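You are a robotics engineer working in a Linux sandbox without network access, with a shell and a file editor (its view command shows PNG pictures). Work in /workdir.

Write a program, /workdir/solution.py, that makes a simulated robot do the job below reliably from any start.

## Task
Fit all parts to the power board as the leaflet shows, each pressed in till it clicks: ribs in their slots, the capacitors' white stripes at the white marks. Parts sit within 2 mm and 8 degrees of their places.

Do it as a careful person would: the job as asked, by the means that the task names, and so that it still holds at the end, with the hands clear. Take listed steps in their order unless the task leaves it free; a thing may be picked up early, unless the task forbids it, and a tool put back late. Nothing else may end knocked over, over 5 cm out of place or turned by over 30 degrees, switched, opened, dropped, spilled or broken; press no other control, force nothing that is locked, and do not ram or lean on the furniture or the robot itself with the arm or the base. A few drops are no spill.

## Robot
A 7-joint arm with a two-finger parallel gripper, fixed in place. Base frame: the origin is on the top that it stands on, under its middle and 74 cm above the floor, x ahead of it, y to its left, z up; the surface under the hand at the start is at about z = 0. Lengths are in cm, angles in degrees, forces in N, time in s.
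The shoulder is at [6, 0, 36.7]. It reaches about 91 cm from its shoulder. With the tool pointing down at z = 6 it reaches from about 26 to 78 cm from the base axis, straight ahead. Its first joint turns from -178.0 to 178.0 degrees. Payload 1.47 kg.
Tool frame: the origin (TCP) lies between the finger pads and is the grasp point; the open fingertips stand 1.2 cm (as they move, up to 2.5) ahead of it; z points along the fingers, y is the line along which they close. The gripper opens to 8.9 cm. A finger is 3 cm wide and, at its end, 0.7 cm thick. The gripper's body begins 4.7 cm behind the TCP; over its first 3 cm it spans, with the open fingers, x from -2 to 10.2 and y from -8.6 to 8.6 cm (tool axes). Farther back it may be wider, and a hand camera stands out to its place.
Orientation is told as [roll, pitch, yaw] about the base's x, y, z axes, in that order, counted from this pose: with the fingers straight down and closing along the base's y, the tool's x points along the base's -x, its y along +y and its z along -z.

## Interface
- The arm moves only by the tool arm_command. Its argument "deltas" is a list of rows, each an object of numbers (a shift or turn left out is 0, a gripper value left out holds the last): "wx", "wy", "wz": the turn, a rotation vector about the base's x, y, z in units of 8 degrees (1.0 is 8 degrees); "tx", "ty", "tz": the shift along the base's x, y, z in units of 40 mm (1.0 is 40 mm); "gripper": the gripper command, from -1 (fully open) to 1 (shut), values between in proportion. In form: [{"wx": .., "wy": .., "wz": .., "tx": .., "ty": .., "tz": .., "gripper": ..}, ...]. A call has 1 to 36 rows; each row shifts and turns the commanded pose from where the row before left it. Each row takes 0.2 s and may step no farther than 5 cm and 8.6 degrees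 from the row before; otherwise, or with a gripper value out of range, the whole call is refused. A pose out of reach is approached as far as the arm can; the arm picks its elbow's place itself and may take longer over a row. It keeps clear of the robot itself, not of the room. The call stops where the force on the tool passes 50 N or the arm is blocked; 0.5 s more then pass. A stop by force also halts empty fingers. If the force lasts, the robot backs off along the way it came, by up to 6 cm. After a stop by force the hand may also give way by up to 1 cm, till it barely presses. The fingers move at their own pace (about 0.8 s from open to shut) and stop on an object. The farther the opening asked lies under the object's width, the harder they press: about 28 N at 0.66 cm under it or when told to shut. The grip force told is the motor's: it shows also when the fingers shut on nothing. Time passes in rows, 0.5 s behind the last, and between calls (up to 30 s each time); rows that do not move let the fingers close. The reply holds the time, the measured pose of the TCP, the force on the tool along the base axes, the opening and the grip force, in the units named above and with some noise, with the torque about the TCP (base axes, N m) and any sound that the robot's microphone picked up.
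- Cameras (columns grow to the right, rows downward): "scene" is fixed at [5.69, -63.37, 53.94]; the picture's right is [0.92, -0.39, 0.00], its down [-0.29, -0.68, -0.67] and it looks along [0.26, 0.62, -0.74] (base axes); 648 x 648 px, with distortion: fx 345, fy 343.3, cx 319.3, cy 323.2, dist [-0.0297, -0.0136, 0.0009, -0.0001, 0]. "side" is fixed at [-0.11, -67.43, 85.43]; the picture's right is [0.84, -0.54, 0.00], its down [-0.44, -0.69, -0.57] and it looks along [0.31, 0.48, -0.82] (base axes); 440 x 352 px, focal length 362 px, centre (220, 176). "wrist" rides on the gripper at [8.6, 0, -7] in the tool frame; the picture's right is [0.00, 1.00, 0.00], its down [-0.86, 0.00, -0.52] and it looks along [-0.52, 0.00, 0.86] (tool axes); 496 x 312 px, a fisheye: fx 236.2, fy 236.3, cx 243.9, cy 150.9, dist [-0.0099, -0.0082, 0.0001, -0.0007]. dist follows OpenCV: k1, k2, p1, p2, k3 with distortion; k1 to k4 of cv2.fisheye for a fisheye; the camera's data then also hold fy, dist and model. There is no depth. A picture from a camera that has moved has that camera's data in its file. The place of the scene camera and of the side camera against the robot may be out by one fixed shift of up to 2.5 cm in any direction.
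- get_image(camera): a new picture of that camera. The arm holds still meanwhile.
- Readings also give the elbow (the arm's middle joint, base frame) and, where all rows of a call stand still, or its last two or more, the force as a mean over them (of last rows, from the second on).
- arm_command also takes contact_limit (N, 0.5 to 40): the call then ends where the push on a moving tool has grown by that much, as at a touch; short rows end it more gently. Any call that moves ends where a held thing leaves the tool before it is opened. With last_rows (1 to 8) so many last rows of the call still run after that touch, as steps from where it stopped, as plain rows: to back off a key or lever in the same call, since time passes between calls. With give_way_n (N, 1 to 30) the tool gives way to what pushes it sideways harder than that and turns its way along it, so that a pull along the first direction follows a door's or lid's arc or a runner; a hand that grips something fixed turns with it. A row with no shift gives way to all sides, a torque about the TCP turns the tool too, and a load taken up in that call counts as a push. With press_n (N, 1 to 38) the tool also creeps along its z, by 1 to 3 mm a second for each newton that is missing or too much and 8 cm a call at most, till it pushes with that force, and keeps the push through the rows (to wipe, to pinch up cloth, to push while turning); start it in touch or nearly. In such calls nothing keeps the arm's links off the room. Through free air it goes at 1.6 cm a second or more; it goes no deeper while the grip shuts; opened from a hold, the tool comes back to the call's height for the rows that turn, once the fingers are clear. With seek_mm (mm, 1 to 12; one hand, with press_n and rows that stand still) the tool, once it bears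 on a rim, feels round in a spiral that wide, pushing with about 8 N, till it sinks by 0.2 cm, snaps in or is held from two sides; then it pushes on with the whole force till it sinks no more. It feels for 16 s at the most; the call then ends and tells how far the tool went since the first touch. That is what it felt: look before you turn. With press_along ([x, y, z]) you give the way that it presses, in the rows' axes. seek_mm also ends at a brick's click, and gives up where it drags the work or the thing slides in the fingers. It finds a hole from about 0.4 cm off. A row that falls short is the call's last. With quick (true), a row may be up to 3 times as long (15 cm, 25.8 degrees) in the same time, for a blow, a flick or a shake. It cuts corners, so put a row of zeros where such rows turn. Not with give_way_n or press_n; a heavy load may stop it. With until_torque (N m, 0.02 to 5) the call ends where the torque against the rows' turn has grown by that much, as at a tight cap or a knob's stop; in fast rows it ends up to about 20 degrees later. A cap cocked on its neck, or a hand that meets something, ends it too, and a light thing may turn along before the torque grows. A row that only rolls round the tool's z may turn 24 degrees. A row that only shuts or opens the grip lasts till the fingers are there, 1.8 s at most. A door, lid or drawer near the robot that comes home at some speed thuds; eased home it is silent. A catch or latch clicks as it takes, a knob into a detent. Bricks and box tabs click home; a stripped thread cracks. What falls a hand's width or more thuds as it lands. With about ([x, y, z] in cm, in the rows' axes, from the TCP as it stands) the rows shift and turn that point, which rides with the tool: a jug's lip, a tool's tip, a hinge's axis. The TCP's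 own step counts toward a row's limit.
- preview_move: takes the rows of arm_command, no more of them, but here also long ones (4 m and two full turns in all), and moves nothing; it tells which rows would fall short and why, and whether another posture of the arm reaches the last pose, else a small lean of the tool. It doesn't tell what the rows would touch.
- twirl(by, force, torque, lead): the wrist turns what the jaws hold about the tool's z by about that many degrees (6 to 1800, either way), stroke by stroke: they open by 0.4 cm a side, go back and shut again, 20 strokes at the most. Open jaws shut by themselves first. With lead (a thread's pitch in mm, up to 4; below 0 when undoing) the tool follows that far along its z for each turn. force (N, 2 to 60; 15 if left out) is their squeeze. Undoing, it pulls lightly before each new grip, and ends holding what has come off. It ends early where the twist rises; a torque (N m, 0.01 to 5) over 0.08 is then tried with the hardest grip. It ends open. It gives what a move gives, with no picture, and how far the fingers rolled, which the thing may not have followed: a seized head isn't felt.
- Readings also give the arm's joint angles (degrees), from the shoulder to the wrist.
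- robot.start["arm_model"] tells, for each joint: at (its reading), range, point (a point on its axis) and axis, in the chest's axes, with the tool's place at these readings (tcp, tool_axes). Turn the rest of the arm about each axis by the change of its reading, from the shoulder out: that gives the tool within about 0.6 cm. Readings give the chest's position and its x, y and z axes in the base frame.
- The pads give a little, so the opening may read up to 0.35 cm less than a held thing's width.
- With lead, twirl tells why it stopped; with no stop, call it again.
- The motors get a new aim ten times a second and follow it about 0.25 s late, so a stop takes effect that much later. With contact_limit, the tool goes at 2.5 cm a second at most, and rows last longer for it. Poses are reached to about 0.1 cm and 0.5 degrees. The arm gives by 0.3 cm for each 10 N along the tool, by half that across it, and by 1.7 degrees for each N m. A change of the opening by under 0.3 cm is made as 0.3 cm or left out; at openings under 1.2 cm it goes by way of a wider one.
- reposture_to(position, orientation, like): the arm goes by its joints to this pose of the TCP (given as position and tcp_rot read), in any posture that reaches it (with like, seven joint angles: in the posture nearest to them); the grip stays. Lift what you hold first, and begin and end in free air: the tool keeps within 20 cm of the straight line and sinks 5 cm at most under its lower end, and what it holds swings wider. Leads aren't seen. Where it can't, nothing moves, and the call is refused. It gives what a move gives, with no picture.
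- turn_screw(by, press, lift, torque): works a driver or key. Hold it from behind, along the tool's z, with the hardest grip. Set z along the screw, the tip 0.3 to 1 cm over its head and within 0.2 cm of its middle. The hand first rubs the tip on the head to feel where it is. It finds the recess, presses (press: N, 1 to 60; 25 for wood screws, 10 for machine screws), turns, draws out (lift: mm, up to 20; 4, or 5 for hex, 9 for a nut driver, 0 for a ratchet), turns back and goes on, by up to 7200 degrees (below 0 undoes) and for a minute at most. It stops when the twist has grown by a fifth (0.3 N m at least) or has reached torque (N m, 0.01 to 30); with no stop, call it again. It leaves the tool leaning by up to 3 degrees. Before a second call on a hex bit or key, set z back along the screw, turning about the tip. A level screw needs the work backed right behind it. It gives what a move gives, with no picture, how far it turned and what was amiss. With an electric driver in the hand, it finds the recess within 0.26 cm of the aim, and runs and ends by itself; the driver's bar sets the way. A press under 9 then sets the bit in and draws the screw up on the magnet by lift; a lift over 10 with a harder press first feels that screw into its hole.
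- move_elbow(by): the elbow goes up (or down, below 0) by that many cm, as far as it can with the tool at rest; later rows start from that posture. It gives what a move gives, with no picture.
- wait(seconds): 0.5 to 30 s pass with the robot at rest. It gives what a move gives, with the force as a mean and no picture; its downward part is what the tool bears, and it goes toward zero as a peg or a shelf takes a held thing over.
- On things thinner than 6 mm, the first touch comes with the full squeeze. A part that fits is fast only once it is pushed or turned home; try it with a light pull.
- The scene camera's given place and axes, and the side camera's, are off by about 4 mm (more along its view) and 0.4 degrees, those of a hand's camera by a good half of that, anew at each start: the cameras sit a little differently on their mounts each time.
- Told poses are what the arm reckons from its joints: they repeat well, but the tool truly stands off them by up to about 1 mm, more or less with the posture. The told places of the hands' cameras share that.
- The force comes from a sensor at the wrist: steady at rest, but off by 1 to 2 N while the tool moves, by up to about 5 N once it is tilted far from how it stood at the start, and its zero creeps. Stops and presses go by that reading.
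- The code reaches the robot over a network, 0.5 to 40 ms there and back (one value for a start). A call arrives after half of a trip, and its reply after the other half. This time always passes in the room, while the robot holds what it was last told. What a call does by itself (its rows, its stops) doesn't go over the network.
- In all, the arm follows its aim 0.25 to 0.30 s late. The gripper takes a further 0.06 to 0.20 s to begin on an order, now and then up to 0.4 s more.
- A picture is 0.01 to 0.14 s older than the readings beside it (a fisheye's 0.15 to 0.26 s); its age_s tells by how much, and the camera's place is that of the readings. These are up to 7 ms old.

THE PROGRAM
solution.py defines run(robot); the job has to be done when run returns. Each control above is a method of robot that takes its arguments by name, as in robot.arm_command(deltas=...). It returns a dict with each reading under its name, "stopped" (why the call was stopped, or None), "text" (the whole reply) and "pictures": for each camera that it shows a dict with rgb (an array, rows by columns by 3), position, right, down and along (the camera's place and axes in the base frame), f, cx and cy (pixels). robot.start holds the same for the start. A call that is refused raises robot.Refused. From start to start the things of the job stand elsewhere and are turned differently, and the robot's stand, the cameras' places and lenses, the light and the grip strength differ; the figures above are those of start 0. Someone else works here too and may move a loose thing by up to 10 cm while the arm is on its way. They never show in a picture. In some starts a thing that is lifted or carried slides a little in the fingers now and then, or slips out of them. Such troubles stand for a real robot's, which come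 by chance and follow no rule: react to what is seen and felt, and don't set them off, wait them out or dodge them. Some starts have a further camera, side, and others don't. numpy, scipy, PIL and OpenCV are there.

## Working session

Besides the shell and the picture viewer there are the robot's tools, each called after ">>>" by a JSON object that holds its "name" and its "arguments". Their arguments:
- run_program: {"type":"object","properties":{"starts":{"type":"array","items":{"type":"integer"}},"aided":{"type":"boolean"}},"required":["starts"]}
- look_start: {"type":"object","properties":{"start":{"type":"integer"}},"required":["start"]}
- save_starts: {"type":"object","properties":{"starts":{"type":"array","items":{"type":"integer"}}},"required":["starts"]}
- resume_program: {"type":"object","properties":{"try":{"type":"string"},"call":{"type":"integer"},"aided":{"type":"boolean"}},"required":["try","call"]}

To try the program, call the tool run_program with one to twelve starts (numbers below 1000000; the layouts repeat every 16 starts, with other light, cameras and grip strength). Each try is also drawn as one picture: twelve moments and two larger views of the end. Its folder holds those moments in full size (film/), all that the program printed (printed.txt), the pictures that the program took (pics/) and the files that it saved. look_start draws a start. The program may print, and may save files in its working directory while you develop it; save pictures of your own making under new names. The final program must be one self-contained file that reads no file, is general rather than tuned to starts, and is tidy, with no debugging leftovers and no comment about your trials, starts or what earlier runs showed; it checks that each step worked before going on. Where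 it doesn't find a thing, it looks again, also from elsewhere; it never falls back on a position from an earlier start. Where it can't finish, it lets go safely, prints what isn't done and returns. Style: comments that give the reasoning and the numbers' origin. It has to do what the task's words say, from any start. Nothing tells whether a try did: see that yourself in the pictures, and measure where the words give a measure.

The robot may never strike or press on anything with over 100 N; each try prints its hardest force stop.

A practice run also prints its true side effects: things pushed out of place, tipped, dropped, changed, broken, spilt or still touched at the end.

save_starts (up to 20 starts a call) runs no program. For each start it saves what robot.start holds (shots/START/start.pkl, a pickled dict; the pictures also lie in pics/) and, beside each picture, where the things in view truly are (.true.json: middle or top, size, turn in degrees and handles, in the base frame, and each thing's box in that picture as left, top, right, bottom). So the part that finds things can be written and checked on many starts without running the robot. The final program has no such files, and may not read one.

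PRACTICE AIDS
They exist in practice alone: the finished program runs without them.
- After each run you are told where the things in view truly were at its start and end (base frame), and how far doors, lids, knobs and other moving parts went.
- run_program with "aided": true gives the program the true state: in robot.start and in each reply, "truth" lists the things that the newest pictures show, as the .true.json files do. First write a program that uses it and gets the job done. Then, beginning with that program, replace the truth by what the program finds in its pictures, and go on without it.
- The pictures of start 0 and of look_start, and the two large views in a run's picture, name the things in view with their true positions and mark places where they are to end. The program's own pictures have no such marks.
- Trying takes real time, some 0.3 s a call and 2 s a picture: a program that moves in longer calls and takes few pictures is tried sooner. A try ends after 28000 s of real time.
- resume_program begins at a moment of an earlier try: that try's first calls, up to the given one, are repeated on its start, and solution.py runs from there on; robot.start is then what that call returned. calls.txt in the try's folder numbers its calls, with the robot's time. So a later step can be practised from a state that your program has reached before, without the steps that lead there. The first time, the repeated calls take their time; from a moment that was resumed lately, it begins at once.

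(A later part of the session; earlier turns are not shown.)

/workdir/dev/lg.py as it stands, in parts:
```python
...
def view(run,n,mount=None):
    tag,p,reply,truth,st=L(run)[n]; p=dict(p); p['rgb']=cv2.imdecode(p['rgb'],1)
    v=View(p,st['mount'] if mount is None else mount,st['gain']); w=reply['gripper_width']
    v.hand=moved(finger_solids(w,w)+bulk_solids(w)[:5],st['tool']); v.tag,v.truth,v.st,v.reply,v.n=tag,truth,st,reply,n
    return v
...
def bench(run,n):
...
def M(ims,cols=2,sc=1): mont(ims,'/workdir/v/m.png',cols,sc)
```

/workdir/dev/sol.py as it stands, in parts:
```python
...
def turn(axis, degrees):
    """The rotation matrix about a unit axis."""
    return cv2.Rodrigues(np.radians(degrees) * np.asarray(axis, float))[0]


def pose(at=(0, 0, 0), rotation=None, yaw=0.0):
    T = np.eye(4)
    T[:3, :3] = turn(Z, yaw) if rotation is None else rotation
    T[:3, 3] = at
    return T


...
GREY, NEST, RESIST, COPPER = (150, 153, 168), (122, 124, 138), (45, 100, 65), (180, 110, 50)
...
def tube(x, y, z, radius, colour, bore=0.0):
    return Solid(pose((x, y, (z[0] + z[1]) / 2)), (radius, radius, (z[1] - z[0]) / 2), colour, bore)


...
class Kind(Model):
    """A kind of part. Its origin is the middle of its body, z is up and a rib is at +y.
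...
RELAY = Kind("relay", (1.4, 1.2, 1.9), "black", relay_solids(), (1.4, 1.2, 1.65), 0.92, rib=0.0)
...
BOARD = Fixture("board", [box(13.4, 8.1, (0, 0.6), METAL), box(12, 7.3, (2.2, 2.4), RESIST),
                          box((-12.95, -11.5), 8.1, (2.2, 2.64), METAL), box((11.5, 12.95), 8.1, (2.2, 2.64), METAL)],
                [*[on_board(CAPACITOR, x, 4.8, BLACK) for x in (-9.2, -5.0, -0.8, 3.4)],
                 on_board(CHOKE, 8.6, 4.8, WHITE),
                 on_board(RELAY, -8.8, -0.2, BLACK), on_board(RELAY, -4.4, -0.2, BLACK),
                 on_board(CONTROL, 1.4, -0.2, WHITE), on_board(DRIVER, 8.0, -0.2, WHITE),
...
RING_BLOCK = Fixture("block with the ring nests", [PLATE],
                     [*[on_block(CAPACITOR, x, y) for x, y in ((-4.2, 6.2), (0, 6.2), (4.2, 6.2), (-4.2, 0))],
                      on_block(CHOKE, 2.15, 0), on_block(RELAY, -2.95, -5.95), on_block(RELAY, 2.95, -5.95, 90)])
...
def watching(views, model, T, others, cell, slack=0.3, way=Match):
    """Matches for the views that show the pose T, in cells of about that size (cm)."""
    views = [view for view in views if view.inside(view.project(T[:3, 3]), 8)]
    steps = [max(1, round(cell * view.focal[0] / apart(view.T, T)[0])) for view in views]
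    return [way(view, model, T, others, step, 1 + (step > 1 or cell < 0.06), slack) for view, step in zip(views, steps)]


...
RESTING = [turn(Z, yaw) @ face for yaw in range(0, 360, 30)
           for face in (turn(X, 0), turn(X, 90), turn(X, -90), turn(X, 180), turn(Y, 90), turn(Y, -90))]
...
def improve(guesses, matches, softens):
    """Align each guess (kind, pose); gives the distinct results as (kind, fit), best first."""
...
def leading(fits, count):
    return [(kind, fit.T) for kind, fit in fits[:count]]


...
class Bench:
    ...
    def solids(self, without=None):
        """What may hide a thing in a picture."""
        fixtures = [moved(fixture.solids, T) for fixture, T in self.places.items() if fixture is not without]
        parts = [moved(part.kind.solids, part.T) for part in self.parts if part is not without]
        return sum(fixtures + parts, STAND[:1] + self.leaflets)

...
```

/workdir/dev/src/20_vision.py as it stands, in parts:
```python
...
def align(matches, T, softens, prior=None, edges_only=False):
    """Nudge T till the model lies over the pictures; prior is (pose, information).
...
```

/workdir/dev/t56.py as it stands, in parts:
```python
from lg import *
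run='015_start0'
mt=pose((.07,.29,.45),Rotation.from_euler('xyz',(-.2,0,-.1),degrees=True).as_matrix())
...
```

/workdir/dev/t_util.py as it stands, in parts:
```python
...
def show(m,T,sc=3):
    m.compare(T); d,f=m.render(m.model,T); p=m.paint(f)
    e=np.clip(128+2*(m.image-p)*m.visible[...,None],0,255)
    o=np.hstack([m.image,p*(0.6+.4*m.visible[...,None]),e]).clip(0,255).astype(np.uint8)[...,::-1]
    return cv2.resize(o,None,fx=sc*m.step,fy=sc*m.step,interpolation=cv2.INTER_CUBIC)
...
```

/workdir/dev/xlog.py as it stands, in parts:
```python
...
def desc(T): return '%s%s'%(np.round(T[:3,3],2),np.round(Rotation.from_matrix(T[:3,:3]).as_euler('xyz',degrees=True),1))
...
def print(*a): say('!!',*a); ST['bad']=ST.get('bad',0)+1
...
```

View /workdir/v/m.png

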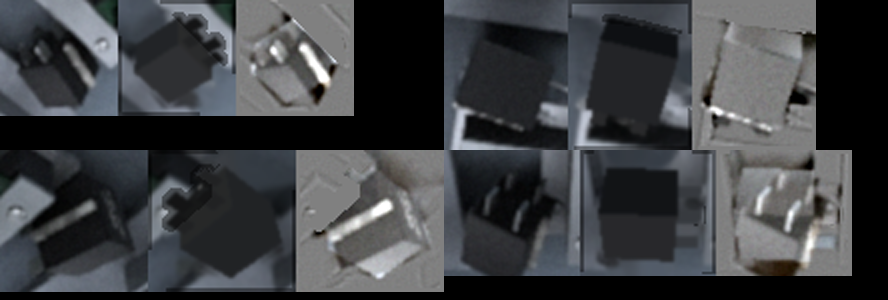

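```bash
cd /workdir/dev; cat > t57.py <<'E'
from lg import *
run='015_start0'
mt=pose((.07,.29,.45),Rotation.from_euler('xyz',(-.2,0,-.1),degrees=True).as_matrix())
b=bench(run,120); b.places[BOARD]=pose((34.12,-29.04,0),yaw=-90); b.places[RING_BLOCK]=pose((32.87,-5.1,0),yaw=-88.9)
for p in b.parts:
    if p.socket: p.T=b.places[BOARD]@p.socket.seat
o=b.solids(); ROLLED=[turn(Z,y)@turn(X,90)@turn(Z,r) for y in range(0,360,30) for r in (45,135,225,315)]
ims=[]
for ns,pl in (((120,121,122,123),(27.8,-13.8,1.6)),((144,145,146,147),(27.8,-13,1.6)),((180,181,182,183),(27.8,-13.4,1.6))):
    vs=[view(run,n,mt) for n in ns]; t=time.time()
    anything = Kind("part", (2.7, 2.7, 2.3), 'black', [tube(0, 0, (-2.3, 2.3), 2.7, GREY)], (0, 0, 0))
    for cell in (.25,.14):
        ms=watching(vs,anything,pose(pl),o,cell,.5)
        fits=improve([(RELAY,pose((*pl[:2],1.8),R)) for R in ROLLED+RESTING],ms,(2,1,.5,0))
        fits=improve(leading(fits,14),ms,np.repeat((1,.5,0),3))
        print(cell,'%.0fs'%(time.time()-t))
        for k,f in fits[:3]+[max(fits,key=lambda f:f[1].edges)]:
            g=align(watching(vs,RELAY,f.T,o,.07),f.T,(.5,0,0,0)); print('   ',desc(g.T),'left %.2f e %.2f | fine sh %.2f e %.2f'%(f.left,f.edges,g.share,g.edges))
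    if not ims: ims=[show(m,g.T,2) for m in watching(vs,RELAY,g.T,o,.07)]
M(ims,2)
E
python3 t57.py
```

```text
0.25 5s
    [ 27.97 -13.99   1.56] rot [ 98.8  54.6 -94.7] left 44.87 e 0.59 | fine sh 0.27 e 0.66
    [ 27.24 -13.8    1.15] rot [ 83.7 -47.2  91.2] left 47.18 e 0.43 | fine sh 0.36 e 0.47
    [ 27.32 -13.64   1.15] rot [-84.5  45.4 -85. ] left 47.29 e 0.40 | fine sh 0.38 e 0.40
    [ 27.97 -13.99   1.56] rot [ 98.8  54.6 -94.7] left 44.87 e 0.59 | fine sh 0.27 e 0.66
0.14 12s
    [ 27.96 -14.03   1.5 ] rot [ 97.5  49.9 -93.4] left 43.36 e 0.38 | fine sh 0.30 e 0.60
    [ 27.28 -13.68   1.07] rot [ 84.5 -48.8  94.4] left 44.14 e 0.31 | fine sh 0.36 e 0.42
    [ 27.79 -14.08   1.25] rot [-88.9  -6.9   2.3] left 44.38 e 0.27 | fine sh 0.38 e 0.33
    [ 27.96 -14.03   1.5 ] rot [ 97.5  49.9 -93.4] left 43.36 e 0.38 | fine sh 0.30 e 0.60
0.25 4s
    [ 27.25 -13.59   1.48] rot [85.3  8.4 70.1] left 45.99 e 0.48 | fine sh 0.35 e 0.35
    [ 27.25 -13.53   1.43] rot [ -86.4   -7.2 -112.2] left 46.60 e 0.45 | fine sh 0.36 e 0.33
    [ 27.99 -13.82   1.54] rot [-96.9   5.8  72. ] left 47.00 e 0.49 | fine sh 0.38 e 0.43
    [ 27.26 -13.63   1.43] rot [ -6.3 -82.9 170.9] left 47.20 e 0.49 | fine sh 0.41 e 0.42
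0.14 12s
    [ 27.23 -13.56   1.43] rot [87.7  8.3 68.9] left 39.35 e 0.32 | fine sh 0.35 e 0.34
    [ 27.23 -13.57   1.43] rot [ -88.1   -9.5 -111.1] left 39.81 e 0.31 | fine sh 0.35 e 0.33
    [ 27.99 -13.82   1.57] rot [  95.8   -5.9 -107.4] left 39.88 e 0.46 | fine sh 0.38 e 0.43
    [ 27.99 -13.82   1.57] rot [  95.8   -5.9 -107.4] left 39.88 e 0.46 | fine sh 0.38 e 0.43
0.25 4s
    [ 27.34 -13.59   1.42] rot [ -86.9   -4.8 -113. ] left 42.86 e 0.36 | fine sh 0.37 e 0.28
    [ 27.35 -13.57   1.44] rot [86.3  7.8 67.6] left 42.99 e 0.37 | fine sh 0.37 e 0.30
    [ 27.2  -13.59   1.27] rot [ -81.2  -42.3 -106.9] left 43.67 e 0.39 | fine sh 0.44 e 0.26
    [ 27.51 -14.23   1.47] rot [101.2   6.6 170.6] left 45.62 e 0.40 | fine sh 0.42 e 0.29
0.14 12s
    [ 27.39 -13.57   1.41] rot [90.6  9.2 68.8] left 38.81 e 0.24 | fine sh 0.36 e 0.29
    [ 27.39 -13.58   1.4 ] rot [ -90.7   -9.6 -111.2] left 38.86 e 0.23 | fine sh 0.37 e 0.28
    [ 27.29 -13.52   1.4 ] rot [ 64.4 -81.3  97.6] left 39.88 e 0.28 | fine sh 0.36 e 0.34
    [ 27.99 -13.8    1.46] rot [177.4  87.  -15.6] left 40.10 e 0.35 | fine sh 0.41 e 0.41
```

View /workdir/v/m.png

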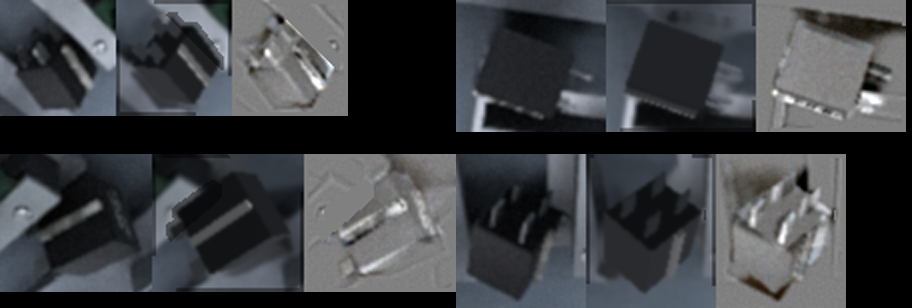

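```bash
cd /workdir; wc -l dev/src/*.py; cat dev/src/00_head.py dev/src/10_models.py
```

```text
    97 dev/src/00_head.py
   218 dev/src/10_models.py
   333 dev/src/20_vision.py
   350 dev/src/30_arm.py
    92 dev/src/35_eye.py
   142 dev/src/40_find.py
   167 dev/src/45_parts.py
   253 dev/src/50_bench.py
   184 dev/src/55_plan.py
   210 dev/src/60_hand.py
   173 dev/src/70_job.py
  2219 total
"""Fit the fifteen parts to the power board, in the leaflet's order.

Everything is found by laying solid models over the hand camera's pictures. A part that
lies on its side is taken with a leaning hand, stood up, and taken anew from above; then
it is set into its socket by sight and touch and pressed till it clicks.
Lengths are in cm, angles in degrees, forces in N. A pose is a 4 x 4 matrix.
"""
import functools
import itertools

import cv2
import numpy as np
from scipy import ndimage
from scipy.spatial.transform import Rotation

X, Y, Z = np.eye(3)
DOWN = np.diag([-1.0, 1.0, -1.0])       # the tool's axes at roll = pitch = yaw = 0


class Trouble(Exception):
    """A step didn't work out; the caller looks again and tries another way."""


class Moved(Trouble):
    """A thing isn't where it was last seen."""


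# ---------------------------------------------------------------------------- poses

def turn(axis, degrees):
    """The rotation matrix about a unit axis."""
    return cv2.Rodrigues(np.radians(degrees) * np.asarray(axis, float))[0]


def pose(at=(0, 0, 0), rotation=None, yaw=0.0):
    T = np.eye(4)
    T[:3, :3] = turn(Z, yaw) if rotation is None else rotation
    T[:3, 3] = at
    return T


def inverse(T):
    return pose(-T[:3, :3].T @ T[:3, 3], T[:3, :3].T)


def carry(T, points):
    return np.asarray(points, float) @ T[:3, :3].T + T[:3, 3]


def shifted(T, by):
    return pose(T[:3, 3] + by, T[:3, :3])


def nudged(T, step):
    """T shifted by step[:3] and turned about its own origin by step[3:] (radians)."""
    return pose(T[:3, 3] + step[:3], cv2.Rodrigues(np.asarray(step[3:], float))[0] @ T[:3, :3])


def offset(A, B):
    """The step that nudges B to A."""
    return np.r_[A[:3, 3] - B[:3, 3], Rotation.from_matrix(A[:3, :3] @ B[:3, :3].T).as_rotvec()]


def apart(A, B):
    """Distance and angle between two poses."""
    step = offset(A, B)
    return np.linalg.norm(step[:3]), np.degrees(np.linalg.norm(step[3:]))


def unit(v):
    return v / np.maximum(np.linalg.norm(v, axis=-1, keepdims=True), 1e-9)


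def heading(v):
    return np.degrees(np.arctan2(v[1], v[0]))


def between(a, b):
    """The angle between two directions."""
    return np.degrees(np.arccos(np.clip(np.sum(unit(a) * unit(b), -1), -1, 1)))


def lean(v):
    return between(v, Z)


def across(a, b):
    """The distance between two places, as seen from above."""
    return np.linalg.norm(np.subtract(a, b)[..., :2], axis=-1)


def levelled(T):
    return pose(T[:3, 3] * [1, 1, 0], yaw=heading(T[:3, 0]))


CORNERS = np.array(list(itertools.product((-1.0, 1.0), repeat=3)))
QUARTER_TURNS = np.round(Rotation.create_group("O").as_matrix())    # the 24 of a cube


# --------------------------------------------------------------------------- models
# The sizes were measured in close pictures of the things. Colours are as the camera
# shows them on a face turned to the light, in a picture where the table reads TABLE.

TABLE = np.array([120.0, 134.0, 152.0])
BLACK, WHITE, METAL = (50, 50, 54), (225, 225, 222), (175, 178, 184)
GREY, NEST, RESIST, COPPER = (150, 153, 168), (122, 124, 138), (45, 100, 65), (180, 110, 50)
BLUE, GREEN, RED = (45, 70, 170), (70, 170, 85), (175, 48, 52)
ORANGE, YELLOW = (225, 115, 42), (215, 190, 45)


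class Solid:
    """A box or, with a bore, a tube round its own z (a cylinder if the bore is 0)."""

    def __init__(self, T, half, colour, bore=None):
        self.T, self.half, self.colour, self.bore = T, np.array(half, float), colour, bore
        self.turned = not np.allclose(T[:3, :3], np.eye(3))

    def placed(self, T):
        return Solid(T @ self.T, self.half, self.colour, self.bore)

    def hit(self, origin, rays):
        """For rays (3 x ...) from an origin: how far each goes, and which face it meets."""
        o = [origin[k] - self.T[k, 3] for k in range(3)]
        if self.turned:
            R = self.T[:3, :3].astype(np.float32)
            o = [sum(R[j, k] * o[j] for j in range(3)) for k in range(3)]
            rays = np.tensordot(R.T, rays, 1)
        o = [np.float32(v) for v in o]
        half = self.half.astype(np.float32)
        near, far = [], []
        for k in (range(3) if self.bore is None else (2,)):
            per = 1 / (rays[k] + np.float32(1e-12))
            mid, span = -o[k] * per, half[k] * np.abs(per)
            near.append(mid - span)
            far.append(mid + span)
        if self.bore is None:
            t = np.maximum(np.maximum(near[0], near[1]), near[2])
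            met = t < np.minimum(np.minimum(far[0], far[1]), far[2])
            face = np.where(t == near[2], 2, t == near[1])
        else:
            flat = rays[0] ** 2 + rays[1] ** 2 + np.float32(1e-12)
            mid = -(o[0] * rays[0] + o[1] * rays[1]) / flat
            miss = (o[0] * rays[1] - o[1] * rays[0]) ** 2 / flat     # squared, from the axis
            if np.all(flat < 1e-9):
                mid, miss = near[0], o[0] ** 2 + o[1] ** 2
            outer = np.sqrt(np.maximum(half[0] ** 2 - miss, 0) / flat)
            inner = np.sqrt(np.maximum(np.float32(self.bore) ** 2 - miss, 0) / flat)
            t = np.maximum(near[0], mid - outer)
            in_bore = np.abs(t - mid) < inner
            face = np.where(in_bore, 1, 2 * (t == near[0]))
            t = np.where(in_bore, mid + inner, t)
            met = t < np.minimum(far[0], mid + outer)
        return np.where(met & (t > 0), t, np.float32(np.inf)), face


def box(x, y, z, colour):
    """A box; each extent is a pair (from, to) or half a width about 0."""
    low, high = np.array([(-e, e) if np.isscalar(e) else e for e in (x, y, z)], float).T
    return Solid(pose((low + high) / 2), np.abs(high - low) / 2, colour)


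def tube(x, y, z, radius, colour, bore=0.0):
    return Solid(pose((x, y, (z[0] + z[1]) / 2)), (radius, radius, (z[1] - z[0]) / 2), colour, bore)


def moved(solids, T):
    return [s.placed(T) for s in solids]


class Model:
    """Solids, with a number and a colour for each one's three faces."""

    def __init__(self, solids):
        self.solids = solids
        self.corners = np.array([carry(s.T, CORNERS * s.half) for s in solids])
        self.faces = np.arange(3 * len(solids)).reshape(-1, 3)
        self.colours = np.repeat([s.colour for s in solids], 3, axis=0).astype(np.float32)


BANDS = 4       # a lying capacitor's side has so many shades, from its flank to its crest


class Kind(Model):
    """A kind of part. Its origin is the middle of its body, z is up and a rib is at +y.

    half: half its size. hue: the colour that gives it away. foot: half the size of what goes
    into a socket, and how deep it goes. pins: how far they stand out under the body.
    rib: the rib's x. twofold: it fits either way round.
    """

    def __init__(self, name, half, hue, solids, foot, pins=0.0, rib=None, twofold=False):
        super().__init__(solids)
        self.name, self.half, self.hue, self.pins = name, np.array(half, float), hue, pins
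        self.foot, self.depth, self.rib, self.twofold = foot[:2], foot[2], rib, twofold
        # On so small a thing, faces of one colour that look the same way are equally bright.
        sorts = [(solid.colour, solid.bore is None) for solid in solids]
        self.faces = self.faces[[sorts.index(sort) for sort in sorts]]
        self.colours = np.vstack([self.colours, [self.colours[0]] * BANDS])


def capacitor_solids():
    """The sleeve, the lid, the stripe with its tab over the rim and three dashes, and two pins."""
    return [tube(0, 0, (-2.1, 2.42), 1.46, BLUE), tube(0, 0, (-2.1, 2.49), 1.38, BLUE), tube(0, 0, (2.4, 2.5), 1.15, METAL),
            box(0.53, (-1.48, -1.3), (-1.95, 2.47), WHITE), box(0.47, (-1.45, -0.85), (2.4, 2.52), WHITE),
            *[box(0.08, (-1.49, -1.4), (z - 0.28, z + 0.28), BLACK) for z in (-0.95, 0.23, 1.41)],
            *[box(0.09, (y - 0.08, y + 0.08), (-2.5, -2.1), METAL) for y in (-0.5, 0.5)]]


def choke_solids():
    ring = [tube(0, 0, (-0.42, 0.42), 1.72, COPPER, bore=0.84), tube(0, 0, (-0.7, 0.7), 1.6, COPPER, bore=0.8)]
    pins = [box((x - 0.08, x + 0.08), (y - 0.08, y + 0.08), (-2.4, -1.97), METAL)
            for x in (-1.33, 1.33) for y in (-0.41, 0.41)]
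    return [box(1.88, 1.0, (-1.97, -1.11), BLACK), *moved(ring, pose((0, 0, 0.6), turn(X, 90))), *pins]


def relay_solids():
    blades = [box((x - 0.31, x + 0.31), (y - 0.05, y + 0.05), (-1.9, -0.98), METAL)
              for x in (-0.81, 0.81) for y in (-0.6, 0.6)]
    return [box(1.39, 1.19, (-0.98, 1.86), BLACK), box(0.18, (1.1, 1.42), (-0.96, 1.79), WHITE), *blades]


def card_solids(colour):
    """The card, its plug, the chip on its front and the rib on the plug's back."""
    return [box(2.57, 0.1, (-1.07, 2.3), colour), box(2.2, 0.35, (-2.3, -1.07), BLACK),
            box(0.95, (-0.4, 0), (-0.47, 0.73), BLACK), box((-1.35, -1.05), (0.35, 0.55), (-2.3, -1.15), GREY)]


def fuse_solids(colour):
    return [box(1.44, 0.4, (-0.05, 1.7), colour),
            *[box((x - 0.4, x + 0.4), 0.04, (-1.7, -0.05), METAL) for x in (-0.8, 0.8)]]


def terminal_solids(ways):
    """A terminal block has a sunk screw on top and a wire hole in front for each way, 1 apart."""
    solids = [box(0.5 * ways + 0.11, 0.62, 1.48, GREEN), box(0.17, (0.62, 0.85), (-1.42, 1.32), GREEN)]
    for x in np.arange(ways) - (ways - 1) / 2:
        solids += [tube(x, 0, (1.4, 1.51), 0.27, METAL), tube(x, 0, (1.4, 1.49), 0.33, BLACK),
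                   box((x - 0.29, x + 0.29), (-0.63, -0.5), (0.08, 0.84), BLACK)]
    return solids


CAPACITOR = Kind("capacitor", (1.5, 1.5, 2.5), "blue", capacitor_solids(), (1.5, 1.5, 1.33), 0.4)
CHOKE = Kind("ring choke", (1.9, 1.0, 2.4), "copper", choke_solids(), (1.9, 1.0, 1.07), 0.43, twofold=True)
RELAY = Kind("relay", (1.4, 1.2, 1.9), "black", relay_solids(), (1.4, 1.2, 1.65), 0.92, rib=0.0)
CONTROL, DRIVER = (Kind(name, (2.6, 0.35, 2.3), hue, card_solids(colour), (2.2, 0.35, 0.9), rib=-1.2)
                   for name, hue, colour in (("control card", "blue", BLUE), ("driver card", "red", RED)))
FUSE_20, FUSE_40 = (Kind(name, (1.45, 0.4, 1.7), hue, fuse_solids(colour), (1.45, 0.4, 1.86), 1.65, twofold=True)
                    for name, hue, colour in (("yellow fuse", "yellow", YELLOW), ("orange fuse", "copper", ORANGE)))
SHORT, LONG = (Kind(name, (0.5 * ways + 0.12, 0.65, 1.5), "green", terminal_solids(ways),
                    (0.5 * ways + 0.12, 0.65, 1.08), rib=0.0)
               for name, ways in (("short terminal block", 2), ("long terminal block", 3)))
KINDS = (CAPACITOR, CHOKE, RELAY, CONTROL, DRIVER, FUSE_20, FUSE_40, SHORT, LONG)
HUES = sorted({kind.hue for kind in KINDS})


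class Socket:
    """A socket of the board or a nest of a kitting block; floor is its pose in their frame.

    Its walls are 0.2 thick and leave 0.08 of play each side.
    """

    def __init__(self, kind, floor, colour, fitted=True):
        self.kind, self.floor = kind, floor
        self.seat = floor @ pose((0, 0, kind.half[2]))      # the pose of a part that is home
        (a, b), z = np.add(kind.foot, 0.08), (0, kind.depth)
        if kind is CAPACITOR:
            solids = [tube(0, 0, z, a + 0.27, colour, bore=a - 0.02)]
            hull, shade = tube(0, 0, z, a + 0.27, colour), tube(0, 0, (0, 0.02), a, colour)
            marks = [box(0.48, (-1.87, -1.61), (0, z[1] + 0.02), WHITE), box(0.5, (-2.46, -1.94), 0.01, WHITE)]
        else:
            backs = [a] if kind.rib is None else [(-a, kind.rib - 0.21), (kind.rib + 0.21, a)]
            solids = [box((s * a, s * (a + 0.2)), b + 0.2, z, colour) for s in (-1, 1)]
            solids += [box(a, (-b - 0.2, -b), z, colour)] + [box(x, (b, b + 0.2), z, colour) for x in backs]
            hull, shade = box(a + 0.2, b + 0.2, z, colour), box(a, b, 0.02, colour)
            marks = [box(a, b, 0.02, BLACK)]
            marks += [box((x - 0.25, x + 0.25), 0.1, 0.05, METAL) for x in (-0.46 * a, 0.46 * a)]
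        self.solids = moved(solids + (marks if fitted else [shade]), floor)
        self.hull = hull.placed(floor)


class Fixture(Model):
    """The board or a kitting block. Its origin is on the table, under its middle."""

    def __init__(self, name, frame, sockets):
        super().__init__(frame + [solid for socket in sockets for solid in socket.solids])
        self.name, self.frame, self.sockets = name, frame, sockets
        self.hull = frame + [socket.hull for socket in sockets]


def on_board(kind, x, y, colour):
    return Socket(kind, pose((x, y, 2.4)), colour)


def on_block(kind, x, y, yaw=0):
    return Socket(kind, pose((x, y, 0.9), yaw=yaw), NEST, fitted=False)


# The board as the leaflet draws it, capacitors at the back, its sockets in the leaflet's order.
BOARD = Fixture("board", [box(13.4, 8.1, (0, 0.6), METAL), box(12, 7.3, (2.2, 2.4), RESIST),
                          box((-12.95, -11.5), 8.1, (2.2, 2.64), METAL), box((11.5, 12.95), 8.1, (2.2, 2.64), METAL)],
                [*[on_board(CAPACITOR, x, 4.8, BLACK) for x in (-9.2, -5.0, -0.8, 3.4)],
                 on_board(CHOKE, 8.6, 4.8, WHITE),
                 on_board(RELAY, -8.8, -0.2, BLACK), on_board(RELAY, -4.4, -0.2, BLACK),
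                 on_board(CONTROL, 1.4, -0.2, WHITE), on_board(DRIVER, 8.0, -0.2, WHITE),
                 on_board(FUSE_20, -4.4, -3.2, BLACK), on_board(FUSE_40, -9.2, -3.2, BLACK),
                 on_board(FUSE_40, -9.2, -5.9, BLACK), on_board(FUSE_40, -4.4, -5.9, BLACK),
                 on_board(SHORT, 2.2, -4.4, GREEN), on_board(LONG, 8.0, -4.4, GREEN)])
PLATE = box(6.6, 9.2, (0, 0.9), GREY)
RING_BLOCK = Fixture("block with the ring nests", [PLATE],
                     [*[on_block(CAPACITOR, x, y) for x, y in ((-4.2, 6.2), (0, 6.2), (4.2, 6.2), (-4.2, 0))],
                      on_block(CHOKE, 2.15, 0), on_block(RELAY, -2.95, -5.95), on_block(RELAY, 2.95, -5.95, 90)])
CARD_BLOCK = Fixture("block with the cards", [PLATE],
                     [on_block(DRIVER, -3.2, 6.2), on_block(CONTROL, 3.2, 6.2), on_block(FUSE_20, 3.2, 1.9),
                      *[on_block(FUSE_40, x, y) for x, y in ((-3.2, 1.9), (-3.2, -2.2), (3.2, -2.2))],
                      on_block(LONG, -3.2, -6.4), on_block(SHORT, 3.2, -6.4)])
```

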